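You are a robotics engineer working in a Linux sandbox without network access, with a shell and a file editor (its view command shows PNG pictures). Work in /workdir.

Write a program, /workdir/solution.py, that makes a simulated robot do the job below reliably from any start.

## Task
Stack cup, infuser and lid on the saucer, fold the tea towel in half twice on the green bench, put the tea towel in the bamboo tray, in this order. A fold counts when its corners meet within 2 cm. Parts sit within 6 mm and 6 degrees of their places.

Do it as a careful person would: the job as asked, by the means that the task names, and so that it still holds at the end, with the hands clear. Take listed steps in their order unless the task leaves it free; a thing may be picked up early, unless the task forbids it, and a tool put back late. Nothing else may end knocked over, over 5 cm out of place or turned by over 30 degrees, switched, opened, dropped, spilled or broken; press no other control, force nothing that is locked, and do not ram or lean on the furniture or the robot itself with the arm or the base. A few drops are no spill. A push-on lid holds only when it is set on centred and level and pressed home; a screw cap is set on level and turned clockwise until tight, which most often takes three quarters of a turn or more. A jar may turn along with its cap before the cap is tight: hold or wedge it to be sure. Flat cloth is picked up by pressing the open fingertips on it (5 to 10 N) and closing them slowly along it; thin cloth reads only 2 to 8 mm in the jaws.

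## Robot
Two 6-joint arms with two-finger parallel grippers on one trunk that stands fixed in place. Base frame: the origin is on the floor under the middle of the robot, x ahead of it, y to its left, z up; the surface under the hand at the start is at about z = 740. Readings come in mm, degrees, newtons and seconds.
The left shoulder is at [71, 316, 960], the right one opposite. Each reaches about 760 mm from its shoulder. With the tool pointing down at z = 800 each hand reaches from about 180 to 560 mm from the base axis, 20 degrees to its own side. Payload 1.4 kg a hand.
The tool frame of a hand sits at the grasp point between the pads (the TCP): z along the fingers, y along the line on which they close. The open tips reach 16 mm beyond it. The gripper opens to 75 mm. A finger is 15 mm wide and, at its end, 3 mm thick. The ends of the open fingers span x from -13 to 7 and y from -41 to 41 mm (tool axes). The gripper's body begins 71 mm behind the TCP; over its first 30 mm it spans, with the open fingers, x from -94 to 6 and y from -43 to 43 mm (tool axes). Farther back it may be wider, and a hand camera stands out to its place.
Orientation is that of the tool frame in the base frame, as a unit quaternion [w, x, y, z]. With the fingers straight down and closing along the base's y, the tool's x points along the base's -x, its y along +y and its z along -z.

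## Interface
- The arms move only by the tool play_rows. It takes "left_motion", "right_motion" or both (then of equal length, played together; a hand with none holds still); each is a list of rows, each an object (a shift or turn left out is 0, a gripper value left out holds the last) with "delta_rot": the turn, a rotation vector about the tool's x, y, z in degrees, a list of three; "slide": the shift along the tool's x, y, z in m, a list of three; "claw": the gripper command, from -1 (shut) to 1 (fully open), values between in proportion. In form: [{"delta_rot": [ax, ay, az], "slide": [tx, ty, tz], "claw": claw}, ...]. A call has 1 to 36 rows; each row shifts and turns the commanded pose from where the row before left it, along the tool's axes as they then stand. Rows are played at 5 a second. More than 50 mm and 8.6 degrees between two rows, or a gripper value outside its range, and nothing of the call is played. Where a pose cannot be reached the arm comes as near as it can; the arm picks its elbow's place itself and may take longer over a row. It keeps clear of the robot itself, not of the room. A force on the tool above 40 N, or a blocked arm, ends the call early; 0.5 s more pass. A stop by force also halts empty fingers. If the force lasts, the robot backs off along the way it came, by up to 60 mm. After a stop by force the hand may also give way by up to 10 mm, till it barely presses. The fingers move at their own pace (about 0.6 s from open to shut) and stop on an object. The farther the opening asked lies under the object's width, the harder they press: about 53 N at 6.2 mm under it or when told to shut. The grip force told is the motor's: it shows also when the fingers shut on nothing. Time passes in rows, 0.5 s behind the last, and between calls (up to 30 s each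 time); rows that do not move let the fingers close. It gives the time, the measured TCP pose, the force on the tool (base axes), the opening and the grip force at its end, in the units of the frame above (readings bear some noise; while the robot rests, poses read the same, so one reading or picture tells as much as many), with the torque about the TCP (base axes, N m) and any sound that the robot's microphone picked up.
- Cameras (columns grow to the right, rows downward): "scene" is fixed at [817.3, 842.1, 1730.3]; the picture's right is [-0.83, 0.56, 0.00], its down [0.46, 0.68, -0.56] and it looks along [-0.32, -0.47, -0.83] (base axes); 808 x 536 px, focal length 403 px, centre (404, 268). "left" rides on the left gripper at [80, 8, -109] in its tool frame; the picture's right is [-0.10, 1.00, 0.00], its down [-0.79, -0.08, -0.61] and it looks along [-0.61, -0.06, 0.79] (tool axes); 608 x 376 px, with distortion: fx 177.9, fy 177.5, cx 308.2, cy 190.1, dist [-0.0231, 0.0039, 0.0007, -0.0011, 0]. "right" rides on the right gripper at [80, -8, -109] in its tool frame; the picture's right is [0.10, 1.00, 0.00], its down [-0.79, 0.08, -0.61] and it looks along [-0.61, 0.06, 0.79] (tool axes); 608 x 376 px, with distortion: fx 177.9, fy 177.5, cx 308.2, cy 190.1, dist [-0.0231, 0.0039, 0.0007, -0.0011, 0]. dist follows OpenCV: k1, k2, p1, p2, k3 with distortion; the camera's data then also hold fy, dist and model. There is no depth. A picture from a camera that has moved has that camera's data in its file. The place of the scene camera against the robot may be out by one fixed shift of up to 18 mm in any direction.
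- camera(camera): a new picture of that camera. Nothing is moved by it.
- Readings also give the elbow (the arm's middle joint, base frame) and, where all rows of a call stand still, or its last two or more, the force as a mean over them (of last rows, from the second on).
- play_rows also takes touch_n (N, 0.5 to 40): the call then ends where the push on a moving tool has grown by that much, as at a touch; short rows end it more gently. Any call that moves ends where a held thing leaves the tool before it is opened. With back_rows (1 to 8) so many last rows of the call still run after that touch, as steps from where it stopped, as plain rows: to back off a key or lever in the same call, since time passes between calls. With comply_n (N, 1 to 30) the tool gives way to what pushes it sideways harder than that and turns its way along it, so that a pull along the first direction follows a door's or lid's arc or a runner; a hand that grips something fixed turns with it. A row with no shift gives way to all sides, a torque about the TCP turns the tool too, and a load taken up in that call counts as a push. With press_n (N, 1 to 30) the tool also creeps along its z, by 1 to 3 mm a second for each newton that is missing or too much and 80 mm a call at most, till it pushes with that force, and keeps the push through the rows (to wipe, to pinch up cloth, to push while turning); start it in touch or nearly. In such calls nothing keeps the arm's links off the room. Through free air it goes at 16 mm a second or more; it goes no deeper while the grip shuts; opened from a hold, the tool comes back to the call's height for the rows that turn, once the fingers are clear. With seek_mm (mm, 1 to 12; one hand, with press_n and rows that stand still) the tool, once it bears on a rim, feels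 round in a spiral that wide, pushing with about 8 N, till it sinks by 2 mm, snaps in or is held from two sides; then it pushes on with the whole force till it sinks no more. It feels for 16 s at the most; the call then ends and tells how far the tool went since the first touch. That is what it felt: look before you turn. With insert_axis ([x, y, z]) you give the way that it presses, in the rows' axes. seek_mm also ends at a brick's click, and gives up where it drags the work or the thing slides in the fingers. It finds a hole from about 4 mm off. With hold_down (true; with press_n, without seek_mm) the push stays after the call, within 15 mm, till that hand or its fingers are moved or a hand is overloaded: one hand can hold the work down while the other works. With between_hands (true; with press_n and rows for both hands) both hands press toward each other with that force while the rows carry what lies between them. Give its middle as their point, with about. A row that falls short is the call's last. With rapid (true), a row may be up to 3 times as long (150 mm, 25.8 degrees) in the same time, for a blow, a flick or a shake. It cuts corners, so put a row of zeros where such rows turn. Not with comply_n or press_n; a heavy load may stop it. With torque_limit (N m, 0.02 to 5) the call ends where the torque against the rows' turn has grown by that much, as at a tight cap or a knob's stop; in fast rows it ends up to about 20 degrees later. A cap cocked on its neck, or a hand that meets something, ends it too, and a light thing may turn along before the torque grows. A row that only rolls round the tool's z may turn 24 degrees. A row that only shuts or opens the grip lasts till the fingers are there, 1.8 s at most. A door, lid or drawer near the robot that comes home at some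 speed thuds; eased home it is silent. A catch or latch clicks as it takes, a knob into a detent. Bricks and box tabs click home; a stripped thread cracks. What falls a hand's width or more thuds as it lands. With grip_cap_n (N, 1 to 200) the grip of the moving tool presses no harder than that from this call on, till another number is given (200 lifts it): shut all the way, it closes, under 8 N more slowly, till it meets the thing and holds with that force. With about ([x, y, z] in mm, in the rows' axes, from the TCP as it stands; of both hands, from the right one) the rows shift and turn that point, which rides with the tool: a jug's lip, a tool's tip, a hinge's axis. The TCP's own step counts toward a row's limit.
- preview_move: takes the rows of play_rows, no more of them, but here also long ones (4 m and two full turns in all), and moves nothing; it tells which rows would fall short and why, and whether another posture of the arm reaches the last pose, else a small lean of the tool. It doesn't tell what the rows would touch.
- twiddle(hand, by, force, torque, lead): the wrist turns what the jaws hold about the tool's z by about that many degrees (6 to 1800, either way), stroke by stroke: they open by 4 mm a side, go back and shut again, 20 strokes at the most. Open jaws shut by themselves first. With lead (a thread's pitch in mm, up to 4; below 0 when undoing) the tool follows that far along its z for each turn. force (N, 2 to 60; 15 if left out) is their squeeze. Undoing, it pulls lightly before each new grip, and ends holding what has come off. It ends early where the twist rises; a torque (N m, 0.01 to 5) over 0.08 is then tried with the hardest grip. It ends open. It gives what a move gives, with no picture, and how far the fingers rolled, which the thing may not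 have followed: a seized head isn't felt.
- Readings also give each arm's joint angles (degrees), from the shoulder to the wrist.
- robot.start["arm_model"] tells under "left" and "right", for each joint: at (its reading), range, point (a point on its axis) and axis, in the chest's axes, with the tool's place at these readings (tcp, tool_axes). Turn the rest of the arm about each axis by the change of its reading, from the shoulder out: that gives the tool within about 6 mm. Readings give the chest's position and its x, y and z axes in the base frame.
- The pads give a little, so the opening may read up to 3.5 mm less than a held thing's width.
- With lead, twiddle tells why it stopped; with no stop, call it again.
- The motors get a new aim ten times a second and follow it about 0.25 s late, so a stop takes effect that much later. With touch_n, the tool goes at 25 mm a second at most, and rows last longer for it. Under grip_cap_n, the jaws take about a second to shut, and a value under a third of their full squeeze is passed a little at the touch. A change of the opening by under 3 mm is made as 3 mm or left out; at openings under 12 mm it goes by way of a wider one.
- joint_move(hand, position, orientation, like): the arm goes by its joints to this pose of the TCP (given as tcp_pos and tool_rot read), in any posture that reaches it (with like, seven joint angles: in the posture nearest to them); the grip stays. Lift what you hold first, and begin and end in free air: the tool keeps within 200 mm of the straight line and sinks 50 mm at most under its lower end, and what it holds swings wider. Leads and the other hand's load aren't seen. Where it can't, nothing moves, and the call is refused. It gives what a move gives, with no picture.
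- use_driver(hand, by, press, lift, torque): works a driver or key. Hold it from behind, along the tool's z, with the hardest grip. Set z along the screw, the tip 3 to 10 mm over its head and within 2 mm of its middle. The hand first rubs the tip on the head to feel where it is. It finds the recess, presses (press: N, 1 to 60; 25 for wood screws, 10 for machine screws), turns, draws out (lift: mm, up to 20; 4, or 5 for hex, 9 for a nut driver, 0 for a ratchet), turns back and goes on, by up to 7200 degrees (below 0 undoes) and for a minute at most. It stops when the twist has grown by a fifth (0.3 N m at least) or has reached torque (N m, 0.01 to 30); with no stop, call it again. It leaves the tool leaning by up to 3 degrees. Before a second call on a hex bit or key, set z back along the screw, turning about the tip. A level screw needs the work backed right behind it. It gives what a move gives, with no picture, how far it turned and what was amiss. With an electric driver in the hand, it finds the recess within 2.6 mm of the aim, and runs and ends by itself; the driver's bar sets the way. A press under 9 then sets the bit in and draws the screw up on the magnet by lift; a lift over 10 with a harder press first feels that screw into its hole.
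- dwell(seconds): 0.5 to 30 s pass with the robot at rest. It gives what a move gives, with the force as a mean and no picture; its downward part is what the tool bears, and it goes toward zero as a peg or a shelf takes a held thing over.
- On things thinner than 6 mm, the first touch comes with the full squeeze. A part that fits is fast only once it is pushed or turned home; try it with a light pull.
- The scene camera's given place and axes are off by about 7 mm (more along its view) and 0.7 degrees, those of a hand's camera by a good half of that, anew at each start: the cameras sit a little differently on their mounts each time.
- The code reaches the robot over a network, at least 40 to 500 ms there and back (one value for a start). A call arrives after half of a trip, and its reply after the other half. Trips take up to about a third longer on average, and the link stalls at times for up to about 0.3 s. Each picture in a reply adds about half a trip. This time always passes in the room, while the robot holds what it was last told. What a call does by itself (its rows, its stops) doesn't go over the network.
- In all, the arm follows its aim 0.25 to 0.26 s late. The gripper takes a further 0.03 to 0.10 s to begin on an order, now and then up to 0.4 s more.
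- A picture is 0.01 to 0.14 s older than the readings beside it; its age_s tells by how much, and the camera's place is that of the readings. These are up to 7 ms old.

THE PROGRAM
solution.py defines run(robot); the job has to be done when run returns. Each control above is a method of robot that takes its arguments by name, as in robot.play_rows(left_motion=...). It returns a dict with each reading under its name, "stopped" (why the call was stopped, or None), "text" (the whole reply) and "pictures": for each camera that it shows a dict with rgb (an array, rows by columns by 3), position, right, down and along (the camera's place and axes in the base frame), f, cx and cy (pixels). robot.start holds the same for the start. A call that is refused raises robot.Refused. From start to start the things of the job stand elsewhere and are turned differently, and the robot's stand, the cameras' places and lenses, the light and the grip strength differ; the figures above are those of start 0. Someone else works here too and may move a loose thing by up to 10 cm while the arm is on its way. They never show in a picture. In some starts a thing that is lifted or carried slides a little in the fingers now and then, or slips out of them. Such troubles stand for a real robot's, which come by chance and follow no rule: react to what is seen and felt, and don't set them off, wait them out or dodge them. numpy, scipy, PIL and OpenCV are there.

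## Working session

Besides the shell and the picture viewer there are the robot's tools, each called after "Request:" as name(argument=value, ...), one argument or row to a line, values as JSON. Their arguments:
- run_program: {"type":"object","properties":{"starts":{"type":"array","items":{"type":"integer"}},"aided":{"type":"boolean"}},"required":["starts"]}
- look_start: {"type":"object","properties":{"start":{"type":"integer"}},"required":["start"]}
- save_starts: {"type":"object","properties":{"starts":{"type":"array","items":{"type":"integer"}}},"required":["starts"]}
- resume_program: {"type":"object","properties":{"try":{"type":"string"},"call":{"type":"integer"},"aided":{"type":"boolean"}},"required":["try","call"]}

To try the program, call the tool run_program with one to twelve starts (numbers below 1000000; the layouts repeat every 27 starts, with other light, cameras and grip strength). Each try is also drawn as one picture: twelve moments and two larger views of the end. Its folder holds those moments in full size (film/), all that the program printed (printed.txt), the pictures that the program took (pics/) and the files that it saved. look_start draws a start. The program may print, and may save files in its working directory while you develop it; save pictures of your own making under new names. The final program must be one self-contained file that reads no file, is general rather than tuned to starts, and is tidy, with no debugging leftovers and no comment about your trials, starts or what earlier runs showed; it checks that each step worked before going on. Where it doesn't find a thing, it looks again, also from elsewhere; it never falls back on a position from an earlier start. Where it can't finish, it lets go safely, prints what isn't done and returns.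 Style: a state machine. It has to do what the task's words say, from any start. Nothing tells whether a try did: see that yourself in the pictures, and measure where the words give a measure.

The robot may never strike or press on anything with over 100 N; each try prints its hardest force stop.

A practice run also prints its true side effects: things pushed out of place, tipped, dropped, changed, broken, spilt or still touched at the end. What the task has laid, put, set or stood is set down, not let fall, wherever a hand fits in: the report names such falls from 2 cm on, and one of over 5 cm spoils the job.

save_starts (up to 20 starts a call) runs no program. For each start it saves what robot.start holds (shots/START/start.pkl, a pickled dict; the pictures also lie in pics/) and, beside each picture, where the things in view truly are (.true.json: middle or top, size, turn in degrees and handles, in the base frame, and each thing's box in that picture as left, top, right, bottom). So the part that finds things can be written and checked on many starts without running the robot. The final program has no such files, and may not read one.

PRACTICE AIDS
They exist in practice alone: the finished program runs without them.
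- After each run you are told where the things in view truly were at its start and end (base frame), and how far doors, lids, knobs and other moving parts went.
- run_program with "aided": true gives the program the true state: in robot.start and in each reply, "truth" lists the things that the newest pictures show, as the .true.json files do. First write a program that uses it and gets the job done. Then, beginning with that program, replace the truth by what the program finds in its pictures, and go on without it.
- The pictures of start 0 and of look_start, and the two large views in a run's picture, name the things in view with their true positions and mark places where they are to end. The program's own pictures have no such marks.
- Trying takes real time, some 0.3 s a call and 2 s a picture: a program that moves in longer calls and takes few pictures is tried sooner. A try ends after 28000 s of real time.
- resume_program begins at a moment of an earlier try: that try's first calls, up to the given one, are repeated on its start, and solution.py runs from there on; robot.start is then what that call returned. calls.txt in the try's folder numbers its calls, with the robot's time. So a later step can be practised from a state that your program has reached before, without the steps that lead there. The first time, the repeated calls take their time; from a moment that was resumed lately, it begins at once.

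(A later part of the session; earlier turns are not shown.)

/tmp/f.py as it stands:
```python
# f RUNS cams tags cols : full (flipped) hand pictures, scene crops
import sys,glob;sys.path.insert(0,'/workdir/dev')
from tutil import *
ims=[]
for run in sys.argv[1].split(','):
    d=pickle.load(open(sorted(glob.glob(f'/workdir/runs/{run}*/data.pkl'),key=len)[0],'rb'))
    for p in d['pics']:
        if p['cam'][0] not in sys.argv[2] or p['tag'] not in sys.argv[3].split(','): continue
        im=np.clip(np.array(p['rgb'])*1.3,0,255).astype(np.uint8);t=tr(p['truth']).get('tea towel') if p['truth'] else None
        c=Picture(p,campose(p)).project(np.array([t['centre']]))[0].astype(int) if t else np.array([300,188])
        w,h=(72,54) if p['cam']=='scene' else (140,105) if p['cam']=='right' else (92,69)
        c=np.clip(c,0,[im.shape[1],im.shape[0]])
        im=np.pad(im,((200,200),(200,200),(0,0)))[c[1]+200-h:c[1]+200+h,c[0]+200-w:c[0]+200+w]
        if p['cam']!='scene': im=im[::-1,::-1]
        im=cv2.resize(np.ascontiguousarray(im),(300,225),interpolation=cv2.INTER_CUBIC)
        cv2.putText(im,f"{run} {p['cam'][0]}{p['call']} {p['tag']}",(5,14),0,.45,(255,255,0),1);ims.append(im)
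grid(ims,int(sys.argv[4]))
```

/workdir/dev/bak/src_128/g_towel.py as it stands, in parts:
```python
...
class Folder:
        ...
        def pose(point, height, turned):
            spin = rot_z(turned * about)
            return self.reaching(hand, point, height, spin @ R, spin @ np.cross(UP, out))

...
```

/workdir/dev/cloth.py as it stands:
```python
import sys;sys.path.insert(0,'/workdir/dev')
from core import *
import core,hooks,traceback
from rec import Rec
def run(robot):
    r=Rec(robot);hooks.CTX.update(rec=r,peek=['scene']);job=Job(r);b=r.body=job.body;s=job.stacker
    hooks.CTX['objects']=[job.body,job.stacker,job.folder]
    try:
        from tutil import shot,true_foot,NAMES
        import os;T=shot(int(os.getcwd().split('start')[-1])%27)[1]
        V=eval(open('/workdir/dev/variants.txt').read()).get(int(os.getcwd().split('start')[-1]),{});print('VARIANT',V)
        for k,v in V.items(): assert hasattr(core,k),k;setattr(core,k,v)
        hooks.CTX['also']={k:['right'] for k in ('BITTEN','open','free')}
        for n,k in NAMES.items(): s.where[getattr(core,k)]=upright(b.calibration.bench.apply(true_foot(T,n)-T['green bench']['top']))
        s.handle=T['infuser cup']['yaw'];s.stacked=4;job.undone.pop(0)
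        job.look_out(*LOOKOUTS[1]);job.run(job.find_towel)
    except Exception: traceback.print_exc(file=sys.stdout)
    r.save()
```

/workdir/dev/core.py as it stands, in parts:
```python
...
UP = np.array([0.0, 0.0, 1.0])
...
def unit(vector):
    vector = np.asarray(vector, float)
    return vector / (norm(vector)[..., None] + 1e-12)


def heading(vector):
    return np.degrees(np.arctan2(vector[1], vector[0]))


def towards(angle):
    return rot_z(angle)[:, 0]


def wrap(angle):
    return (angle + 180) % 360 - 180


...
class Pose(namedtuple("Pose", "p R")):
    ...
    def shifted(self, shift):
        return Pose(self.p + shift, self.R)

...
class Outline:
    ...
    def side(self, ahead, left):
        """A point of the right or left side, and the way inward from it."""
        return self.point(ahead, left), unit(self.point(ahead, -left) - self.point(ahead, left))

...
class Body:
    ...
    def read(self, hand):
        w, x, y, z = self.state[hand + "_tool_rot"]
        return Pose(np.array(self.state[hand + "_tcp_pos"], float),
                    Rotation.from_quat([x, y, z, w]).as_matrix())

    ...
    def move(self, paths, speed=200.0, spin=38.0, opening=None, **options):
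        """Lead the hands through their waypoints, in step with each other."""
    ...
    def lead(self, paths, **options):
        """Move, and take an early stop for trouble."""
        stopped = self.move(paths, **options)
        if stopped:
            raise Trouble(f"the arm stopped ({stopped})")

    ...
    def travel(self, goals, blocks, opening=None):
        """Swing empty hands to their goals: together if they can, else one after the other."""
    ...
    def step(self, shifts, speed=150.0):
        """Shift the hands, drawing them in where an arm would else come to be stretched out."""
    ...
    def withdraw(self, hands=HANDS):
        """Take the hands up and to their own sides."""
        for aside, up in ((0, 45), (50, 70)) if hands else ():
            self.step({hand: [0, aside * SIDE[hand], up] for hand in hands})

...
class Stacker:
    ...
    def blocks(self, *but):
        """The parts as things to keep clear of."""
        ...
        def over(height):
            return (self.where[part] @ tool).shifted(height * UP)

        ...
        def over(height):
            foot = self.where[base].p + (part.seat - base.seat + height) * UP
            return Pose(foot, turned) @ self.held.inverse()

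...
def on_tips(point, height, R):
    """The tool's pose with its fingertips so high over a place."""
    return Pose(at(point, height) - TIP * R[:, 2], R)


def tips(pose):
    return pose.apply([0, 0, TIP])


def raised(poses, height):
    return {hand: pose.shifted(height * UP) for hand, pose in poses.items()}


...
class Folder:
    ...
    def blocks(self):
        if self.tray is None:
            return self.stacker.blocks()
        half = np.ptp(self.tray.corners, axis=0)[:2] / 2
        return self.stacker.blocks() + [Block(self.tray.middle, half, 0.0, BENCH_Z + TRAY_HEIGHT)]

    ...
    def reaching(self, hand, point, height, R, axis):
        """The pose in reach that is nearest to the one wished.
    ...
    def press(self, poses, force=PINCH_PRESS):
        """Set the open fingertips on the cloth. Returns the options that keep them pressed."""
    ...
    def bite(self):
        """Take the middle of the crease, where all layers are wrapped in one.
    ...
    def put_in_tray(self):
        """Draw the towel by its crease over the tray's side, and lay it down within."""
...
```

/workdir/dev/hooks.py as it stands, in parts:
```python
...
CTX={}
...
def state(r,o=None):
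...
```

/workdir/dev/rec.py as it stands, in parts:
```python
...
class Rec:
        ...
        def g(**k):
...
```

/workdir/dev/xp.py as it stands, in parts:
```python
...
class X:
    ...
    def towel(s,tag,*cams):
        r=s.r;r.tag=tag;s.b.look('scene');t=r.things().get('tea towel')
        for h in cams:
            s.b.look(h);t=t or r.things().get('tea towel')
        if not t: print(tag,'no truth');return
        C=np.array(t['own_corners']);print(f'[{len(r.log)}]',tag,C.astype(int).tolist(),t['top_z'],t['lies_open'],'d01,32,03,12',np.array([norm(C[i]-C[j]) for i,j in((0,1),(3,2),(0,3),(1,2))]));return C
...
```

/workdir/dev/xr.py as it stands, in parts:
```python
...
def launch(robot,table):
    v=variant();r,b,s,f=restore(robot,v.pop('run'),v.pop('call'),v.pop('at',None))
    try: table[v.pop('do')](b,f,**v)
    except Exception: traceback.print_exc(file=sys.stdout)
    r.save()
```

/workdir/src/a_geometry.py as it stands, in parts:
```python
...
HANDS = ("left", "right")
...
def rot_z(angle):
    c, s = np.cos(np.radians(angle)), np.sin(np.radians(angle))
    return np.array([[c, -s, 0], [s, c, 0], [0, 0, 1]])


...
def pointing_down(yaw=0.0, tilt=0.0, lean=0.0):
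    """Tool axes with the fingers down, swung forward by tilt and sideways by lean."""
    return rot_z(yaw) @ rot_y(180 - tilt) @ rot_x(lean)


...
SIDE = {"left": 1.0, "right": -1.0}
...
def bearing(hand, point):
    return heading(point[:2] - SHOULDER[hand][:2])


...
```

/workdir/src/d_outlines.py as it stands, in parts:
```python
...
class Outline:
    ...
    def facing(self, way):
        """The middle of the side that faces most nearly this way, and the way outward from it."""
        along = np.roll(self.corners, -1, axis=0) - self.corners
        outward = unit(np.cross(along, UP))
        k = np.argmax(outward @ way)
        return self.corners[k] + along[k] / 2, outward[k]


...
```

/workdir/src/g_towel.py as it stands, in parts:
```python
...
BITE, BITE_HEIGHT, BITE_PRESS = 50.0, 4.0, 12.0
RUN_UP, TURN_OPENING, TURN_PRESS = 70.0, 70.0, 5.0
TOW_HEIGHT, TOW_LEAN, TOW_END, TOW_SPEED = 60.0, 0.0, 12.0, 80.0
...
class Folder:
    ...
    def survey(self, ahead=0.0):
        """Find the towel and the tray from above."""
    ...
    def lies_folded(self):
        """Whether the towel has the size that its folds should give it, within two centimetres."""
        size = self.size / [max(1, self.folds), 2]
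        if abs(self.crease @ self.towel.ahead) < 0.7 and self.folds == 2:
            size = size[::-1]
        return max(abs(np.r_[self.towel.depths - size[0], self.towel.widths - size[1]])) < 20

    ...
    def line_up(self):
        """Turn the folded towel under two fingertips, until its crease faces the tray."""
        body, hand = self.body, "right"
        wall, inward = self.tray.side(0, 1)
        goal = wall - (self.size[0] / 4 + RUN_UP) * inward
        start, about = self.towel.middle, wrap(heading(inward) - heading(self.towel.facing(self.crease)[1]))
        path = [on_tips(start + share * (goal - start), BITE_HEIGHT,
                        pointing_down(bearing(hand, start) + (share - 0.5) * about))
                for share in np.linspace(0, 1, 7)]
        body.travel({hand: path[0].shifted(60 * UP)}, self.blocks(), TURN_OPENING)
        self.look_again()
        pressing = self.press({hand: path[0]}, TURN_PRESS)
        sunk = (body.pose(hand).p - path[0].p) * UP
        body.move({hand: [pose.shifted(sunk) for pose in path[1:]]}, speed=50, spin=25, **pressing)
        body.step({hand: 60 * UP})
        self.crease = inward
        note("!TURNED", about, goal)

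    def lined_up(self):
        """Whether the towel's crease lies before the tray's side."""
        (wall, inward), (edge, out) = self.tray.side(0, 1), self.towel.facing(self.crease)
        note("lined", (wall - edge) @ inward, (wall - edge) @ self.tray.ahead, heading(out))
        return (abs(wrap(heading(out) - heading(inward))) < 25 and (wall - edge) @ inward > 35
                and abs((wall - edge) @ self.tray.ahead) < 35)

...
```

```bash
cd /workdir; cat dev/hooks.py dev/rec.py dev/xr.py dev/build.py; python3 /tmp/f.py 140_start17 rsl TURNED,BITTEN,over,laid,END 3; cat runs/140_start17/calls.txt | sed -n 118,150p | cut -c1-200
```

```text
"""Development only: notes and truth."""
import numpy as np
CTX={}
def truth_corners(r):
    t=g=None
    for p in r.pics[::-1][:3]:
        T=p.get('truth')
        if not T: continue
        T={a['name']:a for a in (T['things'] if isinstance(T,dict) else T)}
        t=t or T.get('tea towel');g=g or T.get('green bench')
    if g: CTX['top']=np.array(g['top'],float)
    if t and 'top' in CTX: return r.body.calibration.bench.apply(np.array(t['own_corners'])-CTX['top']),t
    return None,None
def I(a): return str(np.round(np.asarray(a,float)).astype(int).tolist()).replace(' ','')
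def fmt(a):
    if isinstance(a,(float,np.floating)): return f'{a:.2f}'
    if hasattr(a,'corners'): return f'{I(a.middle[:2])} yaw {a.yaw:.1f} d{I(a.depths)} w{I(a.widths)}'
    if isinstance(a,(np.ndarray,list,tuple)):
        try: return str(np.round(np.asarray(a,float),1).tolist()).replace(' ','')
        except Exception: return str(a)
    return str(a)
def state(r,o=None):
    C,t=truth_corners(r)
    if C is None: return ''
    n=np.linalg.norm;gap=max(n(a-b) for a in C for b in C)
    if gap<120: s=f'GAP {gap:.1f} {I((C-C.mean(0)))} at {I(C.mean(0))}'
    elif n(C[0]-C[3])<120:
        e=C[2]-C[3]+C[1]-C[0];a=np.arctan2(e[1],e[0]);R=np.array([[np.cos(a),-np.sin(a),0],[np.sin(a),np.cos(a),0],[0,0,1]])
        s=f'HALF {I((C[0]-C[3])@R)} {I((C[1]-C[2])@R)} yaw {np.degrees(a):.1f} at {I(C[[3,2]])}'
    elif o is not None: s=f'err {I((o.corners-C)[:,:2])}'
    else: s=I(C)
    return f" || {s} top {t['top_z']}"
def pack(o):
    f=lambda k:('part',k.name) if hasattr(k,'seat') else k
    return {k:({f(a):b for a,b in v.items()} if isinstance(v,dict) else v) for k,v in vars(o).items() if k not in('body','stacker','folder','robot')}
def note(*a):
    r=CTX.get('rec');tag=str(a[0])
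    if r is not None: r.tag=tag.lstrip('!')
    if r is not None and 'objects' in CTX:
        import copy;b,*rest=CTX['objects']
        r.states[len(r.log)]=copy.deepcopy((b.calibration.x,b.calibration.P,b.chroma,[pack(o) for o in rest]),{id(p):p for p in CTX.get('keep',())})
    if CTX.get('quiet'): return
    if r is None: return print(*map(fmt,a))
    line=' '.join([f"[{len(r.log)} {r.last['t']:.0f}]",*map(fmt,a)])
    if tag[0]=='!' and CTX.get('peek'):
        for c in CTX.get('also',{}).get(r.tag,[])+CTX['peek']: r.camera(camera=c)
        line+=state(r)
    elif tag in('towel','PINCHED'): line+=state(r,a[-1])
    open('notes.txt','a').write(line+'\n')
    if tag.isupper(): print(line if tag!='PINCHED' else ' '.join(line.split()[:5]))
"""Recorder proxy for experiments."""
import pickle,time,numpy as np
class Rec:
    def __init__(s,robot):
        s.r=robot;s.start=robot.start;s.Refused=robot.Refused;s.log=[];s.pics=[];s.last=robot.start;s.tag='';s.truth=robot.start.get('truth');s.t0=time.time();s.body=None;s.states={}
    def __getattr__(s,name):
        f=getattr(s.r,name)
        def g(**k):
            r=f(**k)
            if 'truth' in r: s.truth=r['truth']
            if 't' in r: s.last=r
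            s.log.append((name,k,{a:b for a,b in r.items() if a!='pictures'},s.tag))
            if name=='camera':
                c=k['camera'];p=dict(r['pictures'][c]);p.update(cam=c,tag=s.tag,call=len(s.log),truth=r.get('truth'),state={a:b for a,b in s.last.items() if a not in('pictures','truth')})
                if s.body is not None: p['x']=s.body.calibration.x.copy();p['P']=s.body.calibration.P.copy();p['chroma']=dict(s.body.chroma)
                s.pics.append(p)
            return r
        return g
    def things(s):
        t=s.truth;t=t['things'] if isinstance(t,dict) and 'things' in t else t
        return {x['name']:x for x in t}
    def show(s,tag,*hands):
        r=s.last;o=f"[{len(s.log)}] {tag} t={r['t']} real={time.time()-s.t0:.0f}"
        for h in hands: o+=f" | {h[0]} {s.body.pose(h).p.round(1)} F={r[h+'_wrist_force']} w={r[h+'_width']} g={r[h+'_grasp_force']}"
        print(o,r['stopped'] or '')
    def save(s): pickle.dump(s.states,open('states.pkl','wb'));pickle.dump({'log':s.log,'pics':s.pics,'start':s.start},open('data.pkl','wb'))
"""Resume experiments: queue.txt lines = dict(run=..., call=..., do='function', ...)"""
import sys,pickle,glob;sys.path.insert(0,'/workdir/dev')
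from core import *
import core,hooks,traceback
from rec import Rec
from hooks import I
def variant():
    import fcntl
    with open('/workdir/dev/queue.txt','r+') as f:
        fcntl.flock(f,fcntl.LOCK_EX);L=f.read().split('\n');f.seek(0);f.truncate();f.write('\n'.join(L[1:]))
    print('VARIANT',L[0]);return eval(L[0])
def restore(robot,run,call,at_=None):
    S=pickle.load(open(f'/workdir/runs/{run}/states.pkl','rb'));x,P,chroma,objs=S[max(k for k in S if k<=(at_ or call))]
    r=Rec(robot);b=r.body=Body.__new__(Body);b.robot=r;b.state=robot.start;b.chroma=chroma;r.log=[None]*call
    b.calibration=Calibration([0,0]);b.calibration.x=x;b.calibration.P=P
    s=Stacker(b);f=Folder(b,s);parts={('part',p.name):p for p in STACK}
    for o,a in zip((s,f),objs): vars(o).update({k:({parts.get(i,i):j for i,j in v.items()} if isinstance(v,dict) else v) for k,v in a.items()})
    hooks.CTX.update(rec=r,peek=['scene'],objects=[b,s,f]);return r,b,s,f
def peek(tag,*cams):
    r=hooks.CTX['rec'];r.tag=tag
    for c in cams+('scene',): r.camera(camera=c)
    C,t=hooks.truth_corners(r);peek.t=t;return C
def launch(robot,table):
    v=variant();r,b,s,f=restore(robot,v.pop('run'),v.pop('call'),v.pop('at',None))
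    try: table[v.pop('do')](b,f,**v)
    except Exception: traceback.print_exc(file=sys.stdout)
    r.save()
import glob,sys,re
src=''.join(open(f).read() for f in sorted(glob.glob('/workdir/src/[a-z]_*.py')))
open('/workdir/dev/core.py','w').write(src+'\nfrom hooks import note\n')
if len(sys.argv)>1:
    import ast
    lines=src.split('\n');drop=set()
    for n in ast.walk(ast.parse(src)):
        if isinstance(n,ast.Expr) and isinstance(n.value,ast.Call) and getattr(n.value.func,'id','')=='note': drop|=set(range(n.lineno-1,n.end_lineno))
    open('/workdir/solution.py','w').write('\n'.join(l for i,l in enumerate(lines) if i not in drop))
118 128.1 s camera
119 128.4 s preview_move
120 130.6 s play_rows
121 130.8 s camera
122 131.2 s camera
123 131.6 s camera
124 132.9 s play_rows
125 133.8 s play_rows
126 134.9 s play_rows
127 136.9 s play_rows
128 141.2 s play_rows
129 142.6 s play_rows
130 142.8 s camera
131 143.1 s camera
132 143.4 s camera
133 143.8 s preview_move
134 146.4 s play_rows
135 146.6 s camera
136 147.0 s camera
137 147.4 s camera
138 147.9 s preview_move
139 150.0 s play_rows
140 150.2 s camera
141 150.6 s camera
142 150.9 s camera
143 152.3 s play_rows
144 153.2 s play_rows
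145 154.4 s play_rows
146 156.3 s play_rows
147 165.4 s play_rows
148 165.6 s camera
149 166.0 s camera
150 166.3 s camera
```

View /tmp/a.png

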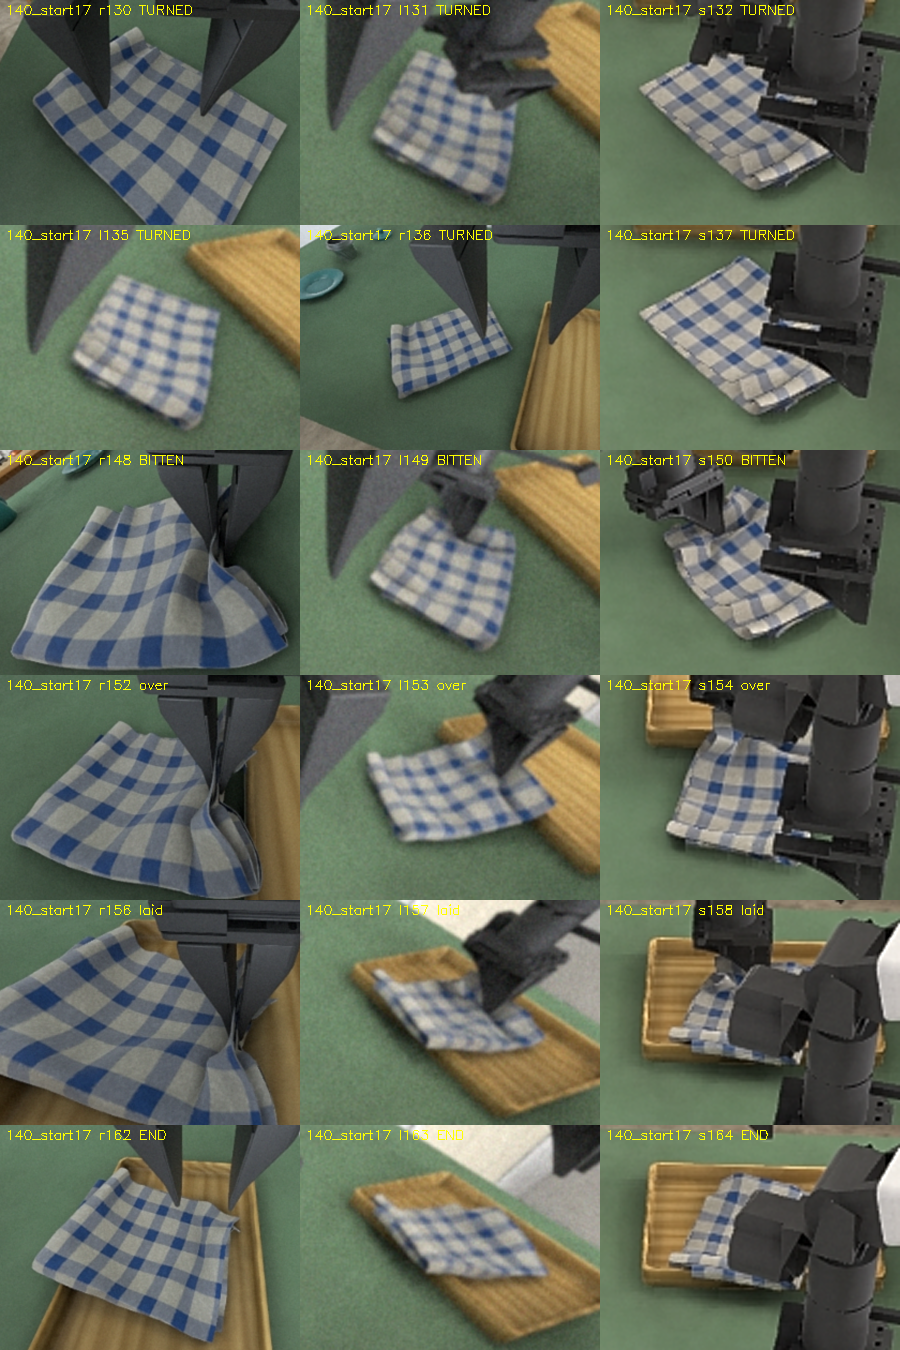

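```bash
cd /workdir; python3 - <<'E'
import pickle
d=pickle.load(open('runs/140_start17/data.pkl','rb'))
for i,l in enumerate(d['log']):
    if l and 123<=i<=129 and l[0]=='play_rows':
        r=l[2];print(i+1,len(l[1]['right_motion']),{k:v for k,v in l[1].items() if k!='right_motion'},r['right_tcp_pos'],r['right_tool_rot'],r['right_wrist_force'],r['right_moment'],r['right_width'],r['right_joint angles'],r['stopped']);print('   ',r['text'][-300:].replace('\n',' | '))
E
```

```text
124 2 {} [409.0, -56.0, 777.7] [-0.011, 0.074, 0.997, -0.001] [-0.9, -1.3, 1.8] [0.01, 0.04, 0.02] 70.2 [30.9, 53.4, 0.0, 73.7, 54.0, 89.4, 39.5] None
    ht_width: 70.2 | right_grasp_force: 0.0 | right_joint angles: [30.9, 53.4, 0.0, 73.7, 54.0, 89.4, 39.5] | right_elbow: [259.0, -180.9, 1116.9] | right joints allow a turn about the tool's z of: [80.0, -160.0] | chest position: [-0.0, -0.1, 960.2] | chest axes: [[1.0, 0.0, 0.0], [0.0, 1.0, 0.0], [0.0, 0.0, 1.0]]
125 1 {} [408.5, -55.7, 775.3] [-0.012, 0.073, 0.997, -0.003] [-0.1, -0.3, 1.1] [-0.03, 0.06, 0.0] 70.2 [31.1, 53.9, 0.0, 73.6, 53.9, 89.5, 39.5] None
    ht_width: 70.2 | right_grasp_force: 0.1 | right_joint angles: [31.1, 53.9, 0.0, 73.6, 53.9, 89.5, 39.5] | right_elbow: [260.1, -180.0, 1115.8] | right joints allow a turn about the tool's z of: [80.0, -160.0] | chest position: [-0.0, -0.1, 960.2] | chest axes: [[1.0, 0.0, 0.0], [0.0, 1.0, 0.0], [0.0, 0.0, 1.0]]
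126 2 {} [408.7, -56.1, 765.7] [-0.013, 0.074, 0.997, -0.003] [-0.6, -0.2, 1.2] [0.02, 0.01, 0.0] 70.2 [31.0, 54.9, 0.0, 74.0, 52.5, 89.5, 39.5] None
    ht_width: 70.2 | right_grasp_force: 0.0 | right_joint angles: [31.0, 54.9, 0.0, 74.0, 52.5, 89.5, 39.5] | right_elbow: [262.0, -177.9, 1112.1] | right joints allow a turn about the tool's z of: [80.0, -160.0] | chest position: [-0.0, -0.1, 960.2] | chest axes: [[1.0, 0.0, 0.0], [0.0, 1.0, 0.0], [0.0, 0.0, 1.0]]
127 6 {'press_n': 5.0, 'insert_axis': [1.2246467991461285e-16, 0.0, 0.9999999999989999]} [407.8, -56.1, 759.9] [-0.013, 0.073, 0.997, -0.004] [1.7, -0.3, 7.0] [0.02, -0.03, -0.02] 70.2 [31.1, 55.4, 0.0, 74.3, 51.7, 89.5, 39.5] None
    h: 70.2 | right_grasp_force: 0.1 | right_joint angles: [31.1, 55.4, 0.0, 74.3, 51.7, 89.5, 39.5] | right_elbow: [262.8, -177.1, 1109.9] | right joints allow a turn about the tool's z of: [80.0, -160.0] | chest position: [-0.1, -0.1, 960.2] | chest axes: [[1.0, 0.0, 0.0001], [0.0, 1.0, 0.0], [-0.0001, 0.0, 1.0]]
128 18 {'press_n': 5.0, 'insert_axis': [1.2246467991461285e-16, 0.0, 0.9999999999989999]} [391.2, -112.7, 760.4] [-0.028, -0.63, 0.776, 0.008] [-0.1, 3.6, 7.6] [0.01, -0.26, -0.01] 69.9 [33.9, 47.4, 0.0, 90.0, 45.8, 89.4, -44.3] None
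    right_grasp_force: 0.0 | right_joint angles: [33.9, 47.4, 0.0, 90.0, 45.8, 89.4, -44.3] | right_elbow: [238.0, -181.0, 1139.0] | right joints allow a turn about the tool's z of: [170.0, -70.0] | chest position: [-0.2, -0.0, 960.2] | chest axes: [[1.0, 0.0, 0.0002], [0.0, 1.0, -0.0001], [-0.0002, 0.0001, 1.0]]
129 3 {} [395.6, -111.7, 814.2] [-0.017, -0.633, 0.774, 0.006] [-0.8, -0.1, -2.4] [0.07, -0.03, -0.02] 70.2 [33.7, 41.3, 0.0, 87.1, 53.7, 89.5, -44.9] None
    t_width: 70.2 | right_grasp_force: 0.0 | right_joint angles: [33.7, 41.3, 0.0, 87.1, 53.7, 89.5, -44.9] | right_elbow: [221.0, -191.8, 1158.0] | right joints allow a turn about the tool's z of: [170.0, -70.0] | chest position: [-0.0, -0.1, 960.2] | chest axes: [[1.0, 0.0, 0.0], [0.0, 1.0, 0.0], [0.0, 0.0, 1.0]]
```

```bash
cd /workdir; python3 - <<'E'
import re
p='src/d_outlines.py';s=open(p).read()
s=s.replace('''        """The middle of the side that faces most nearly this way, and the way outward from it."""
        along = np.roll(self.corners, -1, axis=0) - self.corners
        outward = unit(np.cross(along, UP))
        k = np.argmax(outward @ way)
''','''        """The middle of the long side that faces more nearly this way, and the way outward from it."""
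        along = np.roll(self.corners, -1, axis=0) - self.corners
        outward = unit(np.cross(along, UP))
        k = max((0, 2) if self.size[0] > self.size[1] else (1, 3), key=lambda k: outward[k] @ way)
''')
open(p,'w').write(s)
p='src/g_towel.py';s=open(p).read()
s=s.replace('''        start, about = self.towel.middle, wrap(heading(inward) - heading(self.towel.facing(self.crease)[1]))
''','''        start, out = self.towel.middle, self.towel.facing(self.crease)[1]
        about = wrap(heading(inward) - heading(out))
''')
s=s.replace('''        self.crease = inward
        note("!TURNED", about, goal)''','''        self.crease = unit(out + inward)
        note("!TURNED", about, goal)''')
s=s.replace('''        sunk = (body.pose(hand).p - path[0].p) * UP
        body.move({hand: [pose.shifted(sunk) for pose in path[1:]]}, speed=50, spin=25, **pressing)
''','''        sunk = (body.pose(hand).p - path[0].p) * UP
        note("m0", body.state["right_moment"] * np.array(100), body.state["right_wrist_force"])
        body.move({hand: [pose.shifted(sunk) for pose in path[1:]]}, speed=50, spin=25, **pressing)
        note("m1", body.state["right_moment"] * np.array(100), body.state["right_wrist_force"])
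''')
s=s.replace("RUN_UP, TURN_OPENING, TURN_PRESS = 70.0, 70.0, 5.0","RUN_UP, TURN_OPENING, TURN_PRESS = 70.0, 44.0, 9.0")
s=s.replace('''        if abs(self.crease @ self.towel.ahead) < 0.7 and self.folds == 2:
            size = size[::-1]
''','''        if self.folds == 2 and self.towel.size[0] > self.towel.size[1]:
            size = size[::-1]
''')
open(p,'w').write(s)
p='dev/rec.py';s=open(p).read()
s=s.replace("        def g(**k):\n","        def g(**k):\n            if s.last['t']>s.cap: raise TimeoutError('CAP')\n").replace("s.states={}","s.states={};s.cap=1e9")
open(p,'w').write(s)
p='dev/cloth.py';s=open(p).read()
s=s.replace("s=job.stacker\n","s=job.stacker;r.cap=235\n").replace("except Exception: traceback","except TimeoutError: print('CAP')\n    except Exception: traceback")
s=s.replace("('BITTEN','open','free')","('BITTEN','over','laid','END')")
open(p,'w').write(s)
E
python3 dev/build.py
cat > dev/x12.py <<'E'
from xr import *
note=hooks.note
def go(b,f,st='line_up survey again bite put_in_tray',**over):
    for k,v in over.items(): assert hasattr(core,k),k;setattr(core,k,v)
    if getattr(f,'crease',None) is None: f.crease=towards(180)
    hooks.CTX['also']={k:['right','left'] for k in ('BITTEN','over','laid','END')}
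    for s in st.split():
        if s=='again':
            if not f.lined_up(): f.line_up();f.survey();f.lined_up()
        else: getattr(f,s)()
def run(robot): launch(robot,globals())
E
echo "dict(run='131_start17',call=118,do='go')" > dev/queue.txt
```

```text
(no output)
```

Request:
resume_program(
  try="131_start17",
  call=118,
  aided=true,
)

```text
start 17: the program ran to its end; ended at 190 s after 61 calls; force stops 0; side effects: none; picture: runs/141_start17/film.png
truly, at the start (base frame, mm): saucer middle [460.0, 343.0, 748.0], turned -80.0 degrees; infuser cup middle [242.0, 377.0, 776.0], turned 62.0 degrees; steel infuser middle [599.0, 383.0, 769.0], turned 141.0 degrees; cup lid middle [731.0, 358.0, 755.0], turned 56.0 degrees; tea towel middle [378.0, -3.0, 741.0], its own corners [[230.0, -234.0, 741.0], [540.0, -228.0, 741.0], [529.0, 230.0, 741.0], [215.0, 221.0, 743.0]], 99% lying open; green bench top [545.0, 0.0, 740.0], turned -90.0 degrees; linen tray top [395.0, -370.0, 745.0], turned -90.0 degrees; bamboo tray middle [395.0, -370.0, 755.0], turned -90.0 degrees
truly, at the end (base frame, mm): saucer middle [460.0, 343.0, 748.0], turned -80.0 degrees; infuser cup middle [242.0, 377.0, 776.0], turned 62.0 degrees; steel infuser middle [599.0, 383.0, 769.0], turned 141.0 degrees; cup lid middle [731.0, 358.0, 755.0], turned 56.0 degrees; tea towel middle [397.0, -348.0, 750.0], its own corners [[501.0, -276.0, 746.0], [493.0, -281.0, 751.0], [515.0, -275.0, 750.0], [512.0, -275.0, 748.0]], 26% lying open; green bench top [545.0, 0.0, 740.0], turned -90.0 degrees; linen tray top [395.0, -370.0, 745.0], turned -90.0 degrees; bamboo tray middle [395.0, -370.0, 755.0], turned -90.0 degrees
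VARIANT dict(run='131_start17',call=118,do='go')
[129 143] !TURNED 87.63 [398.6,-109.8,740.0] || GAP 21.1 [[-8,-5,-2],[-7,8,2],[11,-3,1],[4,-1,-1]] at [518,-73,743] top 771.0
[146 159] !TURNED 23.99 [397.9,-109.2,740.0] || GAP 28.2 [[-5,-7,-2],[-14,7,2],[13,0,1],[5,0,-1]] at [504,-46,743] top 768.0
[162 175] !BITTEN 8.40 || GAP 25.6 [[-5,-7,-2],[-13,5,3],[12,1,1],[5,1,-1]] at [502,-54,743] top 769.0
[176 189] !END || GAP 22.8 [[-4,1,-3],[-12,-4,2],[10,2,1],[7,2,-1]] at [508,-277,749] top 776.0
```

```bash
cd /workdir; cut -c1-220 runs/141_start17/notes.txt; python3 /tmp/f.py 141_start17 rsl TURNED,BITTEN,over,laid,END 3
```

```text
[123 131] towel [410,-57] yaw 0.9 d[163,163] w[224,216] || GAP 19.0 [[-7,8,-2],[2,2,2],[3,-8,0],[2,-1,-1]] at [488,-156,743] top 768.0
[127 137] pressed [-0.9,0.1,-1.5]
[127 137] m0 [-3.0,-9.0,-3.0] [2.7,0.8,12.1]
[128 141] m1 [5.0,-10.0,-6.0] [0.8,4.2,10.9]
[129 143] !TURNED 87.63 [398.6,-109.8,740.0] || GAP 21.1 [[-8,-5,-2],[-7,8,2],[11,-3,1],[4,-1,-1]] at [518,-73,743] top 771.0
[135 146] tray [398,-371] yaw 0.1 d[299,298] w[224,225]
[135 146] towel [391,-104] yaw -24.9 d[221,232] w[183,171] || GAP 21.1 [[-8,-5,-2],[-7,8,2],[11,-3,1],[4,-1,-1]] at [518,-73,743] top 771.0
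[135 146] lined 73.27 42.87 -113.92
[140 150] towel [391,-104] yaw -23.9 d[225,237] w[183,172] || GAP 21.1 [[-8,-5,-2],[-7,8,2],[11,-3,1],[4,-1,-1]] at [518,-73,743] top 771.0
[144 156] pressed [-1.1,-0.0,-1.4]
[144 156] m0 [2.0,-3.0,-5.0] [-1.5,-1.3,11.1]
[145 158] m1 [-6.0,-19.0,-8.0] [-2.2,0.5,11.3]
[146 159] !TURNED 23.99 [397.9,-109.2,740.0] || GAP 28.2 [[-5,-7,-2],[-14,7,2],[13,0,1],[5,0,-1]] at [504,-46,743] top 768.0
[152 161] tray [398,-370] yaw 0.0 d[299,299] w[224,225]
[152 161] towel [390,-110] yaw -10.2 d[223,231] w[187,171] || GAP 28.2 [[-5,-7,-2],[-14,7,2],[13,0,1],[5,0,-1]] at [504,-46,743] top 768.0
[152 161] lined 59.30 23.90 -98.40
[157 165] towel [389,-110] yaw -9.7 d[226,236] w[188,172] || GAP 28.2 [[-5,-7,-2],[-14,7,2],[13,0,1],[5,0,-1]] at [504,-46,743] top 768.0
[157 165] bite at [381.6,-149.2,740.0] [-0.1,-1.0,0.0]
[161 171] pressed [-0.7,-0.6,-2.3]
[162 175] !BITTEN 8.40 || GAP 25.6 [[-5,-7,-2],[-13,5,3],[12,1,1],[5,1,-1]] at [502,-54,743] top 769.0
[166 179] !over 8.10 || GAP 24.3 [[-4,-5,-2],[-13,0,3],[11,3,1],[5,3,-1]] at [508,-108,743] top 814.0
[170 183] !laid 8.10 || GAP 23.8 [[-4,0,-3],[-13,-5,2],[10,2,1],[7,3,-1]] at [508,-276,749] top 777.0
[176 189] !END || GAP 22.8 [[-4,1,-3],[-12,-4,2],[10,2,1],[7,2,-1]] at [508,-277,749] top 776.0
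```

View /tmp/a.png

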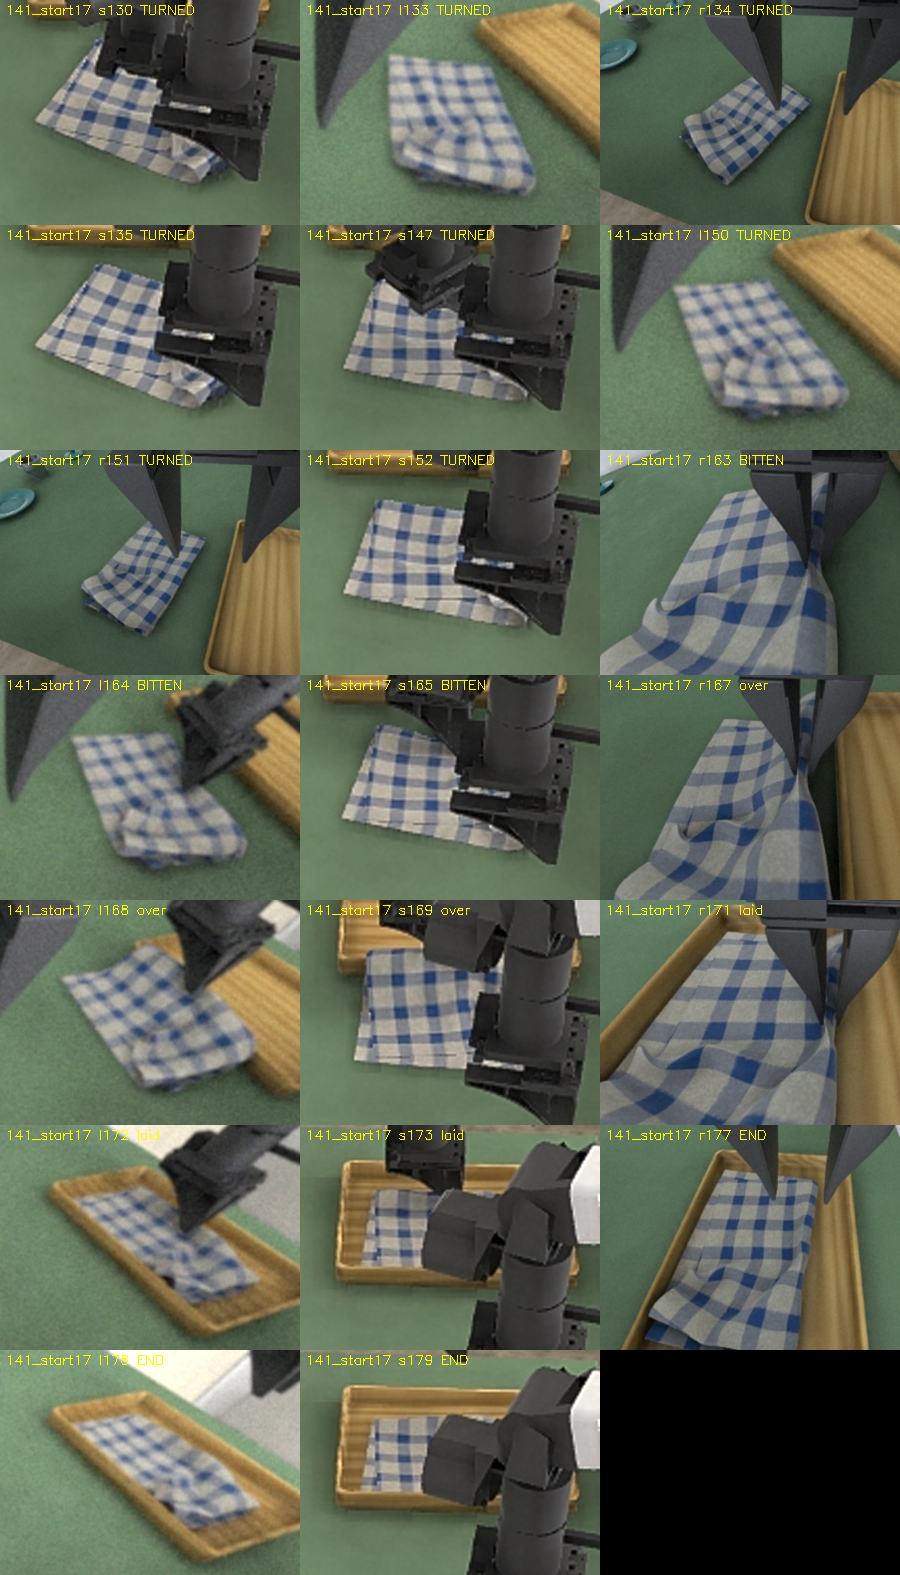

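```bash
cd /workdir
grep -n "def pointing_down" -A8 src/a_geometry.py; grep -n "def bearing" -A4 src/a_geometry.py; grep -n "def in_reach" -A10 src/a_geometry.py
cat >> dev/x12.py <<'E'
def two(b,f,span=80.,force=4.,apart=2.,opening=12.,st='survey lined_up bite put_in_tray',**over):
    for k,v in over.items(): assert hasattr(core,k),k;setattr(core,k,v)
    f.crease=towards(180);hooks.CTX['also']={k:['right','left'] for k in ('TURNED','BITTEN','over','laid','END')}
    wall,inward=f.tray.side(0,1);start,out=f.towel.middle,f.towel.facing(f.crease)[1]
    goal=wall-(f.size[0]/4+core.RUN_UP)*inward;about=wrap(heading(inward)-heading(out))
    paths={h:[] for h in HANDS}
    for s in np.linspace(0,1,9):
        a=heading(out)+s*about
        for h,yaw,tilt in (('left',a+70,20),('right',a+180,0)):
            p=start+s*(goal-start)+(span+apart*s)*towards(a-90*SIDE[h])
            paths[h].append(f.reaching(h,p,4,pointing_down(yaw,tilt),np.cross(UP,towards(bearing(h,p)))))
    first={h:p[0] for h,p in paths.items()}
    b.travel(raised(first,50),f.blocks(),opening);print('can',b.can(paths))
    pressing=f.press(first,force)
    note('m0',*(b.state[h+'_wrist_force'] for h in HANDS))
    print(b.move({h:[p.shifted((b.pose(h).p-first[h].p)*UP) for p in paths[h][1:]] for h in HANDS},speed=50,spin=25,**pressing))
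    note('m1',*(b.state[h+'_wrist_force'] for h in HANDS),*(b.pose(h).p-paths[h][-1].p for h in HANDS))
    b.step({h:50*UP for h in HANDS});f.crease=inward;note('!TURNED')
    b.withdraw()
    for s in st.split(): getattr(f,s)()
def arc(b,f,h=30.,**over):
    f.crease=towards(180);hooks.CTX['also']={k:['right','left'] for k in ('TURNED','BITTEN','over','laid','END')}
    f.bite();hand='right';g=f.grasps[hand];s=tips(g);wall,way=f.tray.side(0,1)
    path=[on_tips(s+[x,y,0],z,rot_z(a)@g.R) for x,y,z,a in ((-8,0,16,0),(-30,-25,h,15),(-40,-60,h,35),(-35,-95,h,55),(-18,-120,h,75),(10,-135,h,90))]
    b.lead({hand:path},speed=60);note('!TURNED')
    f.grasps={hand:on_tips(tips(path[-1]),0,path[-1].R)};f.crease=way;f.put_in_tray()
E
python3 - <<'E'
s=open('/workdir/dev/x12.py').read().replace("def run(robot): launch(robot,globals())\n","")+"def run(robot): launch(robot,globals())\n"
open('/workdir/dev/x12.py','w').write(s)
E
printf "dict(run='131_start17',call=118,do='two')\ndict(run='131_start17',call=118,do='arc')\n" > dev/queue.txt
```

```text
74:def pointing_down(yaw=0.0, tilt=0.0, lean=0.0):
75-    """Tool axes with the fingers down, swung forward by tilt and sideways by lean."""
76-    return rot_z(yaw) @ rot_y(180 - tilt) @ rot_x(lean)
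77-
78-
79-class Pose(namedtuple("Pose", "p R")):
80-    def __matmul__(self, other):
81-        return Pose(self.p + self.R @ other.p, self.R @ other.R)
82-
185:def bearing(hand, point):
186-    return heading(point[:2] - SHOULDER[hand][:2])
187-
188-
189-def balls(hand, pose, opening):
179:def in_reach(hand, pose, spare=12.0):
180-    """Whether the arm can take this pose with some length, and a few degrees, to spare."""
181-    q, beyond = inverse(hand, pose)
182-    return beyond < -spare and (q > JOINT_LOW + 6).all() and (q < JOINT_HIGH - 6).all()
183-
184-
185-def bearing(hand, point):
186-    return heading(point[:2] - SHOULDER[hand][:2])
187-
188-
189-def balls(hand, pose, opening):
```

Request:
resume_program(
  try="131_start17",
  call=118,
  aided=true,
)

```text
start 17: the program ran to its end; ended at 186 s after 50 calls; force stops 0; side effects: none; picture: runs/142_start17/film.png
truly, at the start (base frame, mm): saucer middle [460.0, 343.0, 748.0], turned -80.0 degrees; infuser cup middle [242.0, 377.0, 776.0], turned 62.0 degrees; steel infuser middle [599.0, 383.0, 769.0], turned 141.0 degrees; cup lid middle [731.0, 358.0, 755.0], turned 56.0 degrees; tea towel middle [378.0, -3.0, 741.0], its own corners [[230.0, -234.0, 741.0], [540.0, -228.0, 741.0], [529.0, 230.0, 741.0], [215.0, 221.0, 743.0]], 99% lying open; green bench top [545.0, 0.0, 740.0], turned -90.0 degrees; linen tray top [395.0, -370.0, 745.0], turned -90.0 degrees; bamboo tray middle [395.0, -370.0, 755.0], turned -90.0 degrees
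truly, at the end (base frame, mm): saucer middle [460.0, 343.0, 748.0], turned -80.0 degrees; infuser cup middle [242.0, 377.0, 776.0], turned 62.0 degrees; steel infuser middle [599.0, 383.0, 769.0], turned 141.0 degrees; cup lid middle [731.0, 358.0, 755.0], turned 56.0 degrees; tea towel middle [400.0, -359.0, 750.0], its own corners [[507.0, -295.0, 746.0], [516.0, -298.0, 751.0], [523.0, -296.0, 749.0], [516.0, -294.0, 748.0]], 25% lying open; green bench top [545.0, 0.0, 740.0], turned -90.0 degrees; linen tray top [395.0, -370.0, 745.0], turned -90.0 degrees; bamboo tray middle [395.0, -370.0, 755.0], turned -90.0 degrees
VARIANT dict(run='131_start17',call=118,do='two')
can True
None
[129 144] !TURNED || GAP 19.4 [[-9,-5,-2],[-1,1,2],[9,2,0],[1,2,-1]] at [507,-53,743] top 765.0
[151 171] !BITTEN 6.30 || GAP 18.8 [[-9,-4,-2],[-2,1,3],[9,1,0],[1,2,-1]] at [511,-63,743] top 765.0
[165 185] !END || GAP 16.3 [[-9,1,-2],[1,-2,2],[8,0,0],[0,2,0]] at [519,-296,748] top 770.0
```

Request:
resume_program(
  try="131_start17",
  call=118,
  aided=true,
)

```text
start 17: the program ran to its end; ended at 164 s after 31 calls; force stops 0; side effects: none; picture: runs/143_start17/film.png
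truly, at the start (base frame, mm): saucer middle [460.0, 343.0, 748.0], turned -80.0 degrees; infuser cup middle [242.0, 377.0, 776.0], turned 62.0 degrees; steel infuser middle [599.0, 383.0, 769.0], turned 141.0 degrees; cup lid middle [731.0, 358.0, 755.0], turned 56.0 degrees; tea towel middle [378.0, -3.0, 741.0], its own corners [[230.0, -234.0, 741.0], [540.0, -228.0, 741.0], [529.0, 230.0, 741.0], [215.0, 221.0, 743.0]], 99% lying open; green bench top [545.0, 0.0, 740.0], turned -90.0 degrees; linen tray top [395.0, -370.0, 745.0], turned -90.0 degrees; bamboo tray middle [395.0, -370.0, 755.0], turned -90.0 degrees
truly, at the end (base frame, mm): saucer middle [460.0, 343.0, 748.0], turned -80.0 degrees; infuser cup middle [242.0, 377.0, 776.0], turned 62.0 degrees; steel infuser middle [599.0, 383.0, 769.0], turned 141.0 degrees; cup lid middle [731.0, 358.0, 755.0], turned 56.0 degrees; tea towel middle [390.0, -363.0, 750.0], its own corners [[482.0, -272.0, 746.0], [473.0, -274.0, 751.0], [490.0, -270.0, 749.0], [486.0, -269.0, 748.0]], 24% lying open; green bench top [545.0, 0.0, 740.0], turned -90.0 degrees; linen tray top [395.0, -370.0, 745.0], turned -90.0 degrees; bamboo tray middle [395.0, -370.0, 755.0], turned -90.0 degrees
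VARIANT dict(run='131_start17',call=118,do='arc')
[128 143] !BITTEN 3.60 || GAP 18.3 [[-6,6,-2],[1,4,3],[4,-9,1],[2,-2,-1]] at [501,-136,743] top 772.0
[132 149] !TURNED || GAP 17.3 [[-6,-5,-2],[-5,0,3],[9,3,1],[3,2,-1]] at [487,-76,743] top 800.0
[146 162] !END || GAP 17.6 [[-1,-1,-2],[-10,-3,2],[7,1,0],[3,2,0]] at [486,-271,748] top 779.0
```

```bash
cd /workdir; cut -c1-200 runs/143_start17/notes.txt;  cut -c1-200 runs/142_start17/notes.txt; python3 /tmp/f.py 142_start17,143_start17 rl BITTEN,TURNED,over,END 4
```

```text
[123 132] towel [410,-57] yaw 0.6 d[164,162] w[226,217] || GAP 19.0 [[-7,8,-2],[2,2,2],[3,-8,0],[2,-1,-1]] at [488,-156,743] top 768.0
[123 132] bite at [378.3,-51.6,740.0] [-1.0,-0.0,0.0]
[127 138] pressed [-1.0,0.1,-2.0]
[128 143] !BITTEN 3.60 || GAP 18.3 [[-6,6,-2],[1,4,3],[4,-9,1],[2,-2,-1]] at [501,-136,743] top 772.0
[132 149] !TURNED || GAP 17.3 [[-6,-5,-2],[-5,0,3],[9,3,1],[3,2,-1]] at [487,-76,743] top 800.0
[136 152] !over 3.60 || GAP 16.1 [[-6,-4,-2],[-5,-1,3],[9,2,1],[2,3,-1]] at [495,-132,743] top 828.0
[140 156] !laid 3.60 || GAP 17.6 [[-1,-1,-2],[-10,-3,2],[7,1,0],[3,3,0]] at [486,-272,748] top 787.0
[146 162] !END || GAP 17.6 [[-1,-1,-2],[-10,-3,2],[7,1,0],[3,2,0]] at [486,-271,748] top 779.0
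[127 139] pressed [-0.4,-0.1,2.6] [-0.9,-0.5,0.3]
[127 139] m0 [-1.7,2.3,5.4] [2.6,0.7,7.4]
[128 143] m1 [-1.2,4.0,3.9] [-1.3,-3.2,6.8] [2.7,2.7,2.6] [-4.1,-11.1,0.2]
[129 144] !TURNED || GAP 19.4 [[-9,-5,-2],[-1,1,2],[9,2,0],[1,2,-1]] at [507,-53,743] top 765.0
[139 151] tray [398,-371] yaw -0.0 d[299,299] w[224,224]
[139 151] towel [393,-127] yaw -5.6 d[220,229] w[187,176] || GAP 19.4 [[-9,-5,-2],[-1,1,2],[9,2,0],[1,2,-1]] at [507,-53,743] top 765.0
[139 151] lined 41.48 13.15 -94.45
[144 154] towel [392,-126] yaw -5.3 d[221,236] w[188,175] || GAP 19.4 [[-9,-5,-2],[-1,1,2],[9,2,0],[1,2,-1]] at [507,-53,743] top 765.0
[144 154] bite at [388.9,-167.2,740.0] [-0.1,-1.0,0.0]
[150 162] pressed [-0.8,-0.4,-2.3]
[151 171] !BITTEN 6.30 || GAP 18.8 [[-9,-4,-2],[-2,1,3],[9,1,0],[1,2,-1]] at [511,-63,743] top 765.0
[155 175] !over 3.30 || GAP 18.0 [[-9,-4,-2],[-2,-1,3],[8,2,1],[2,3,-1]] at [524,-138,743] top 815.0
[159 179] !laid 3.30 || GAP 15.4 [[-8,2,-2],[0,-3,2],[7,0,0],[1,2,0]] at [518,-296,748] top 791.0
[165 185] !END || GAP 16.3 [[-9,1,-2],[1,-2,2],[8,0,0],[0,2,0]] at [519,-296,748] top 770.0
```

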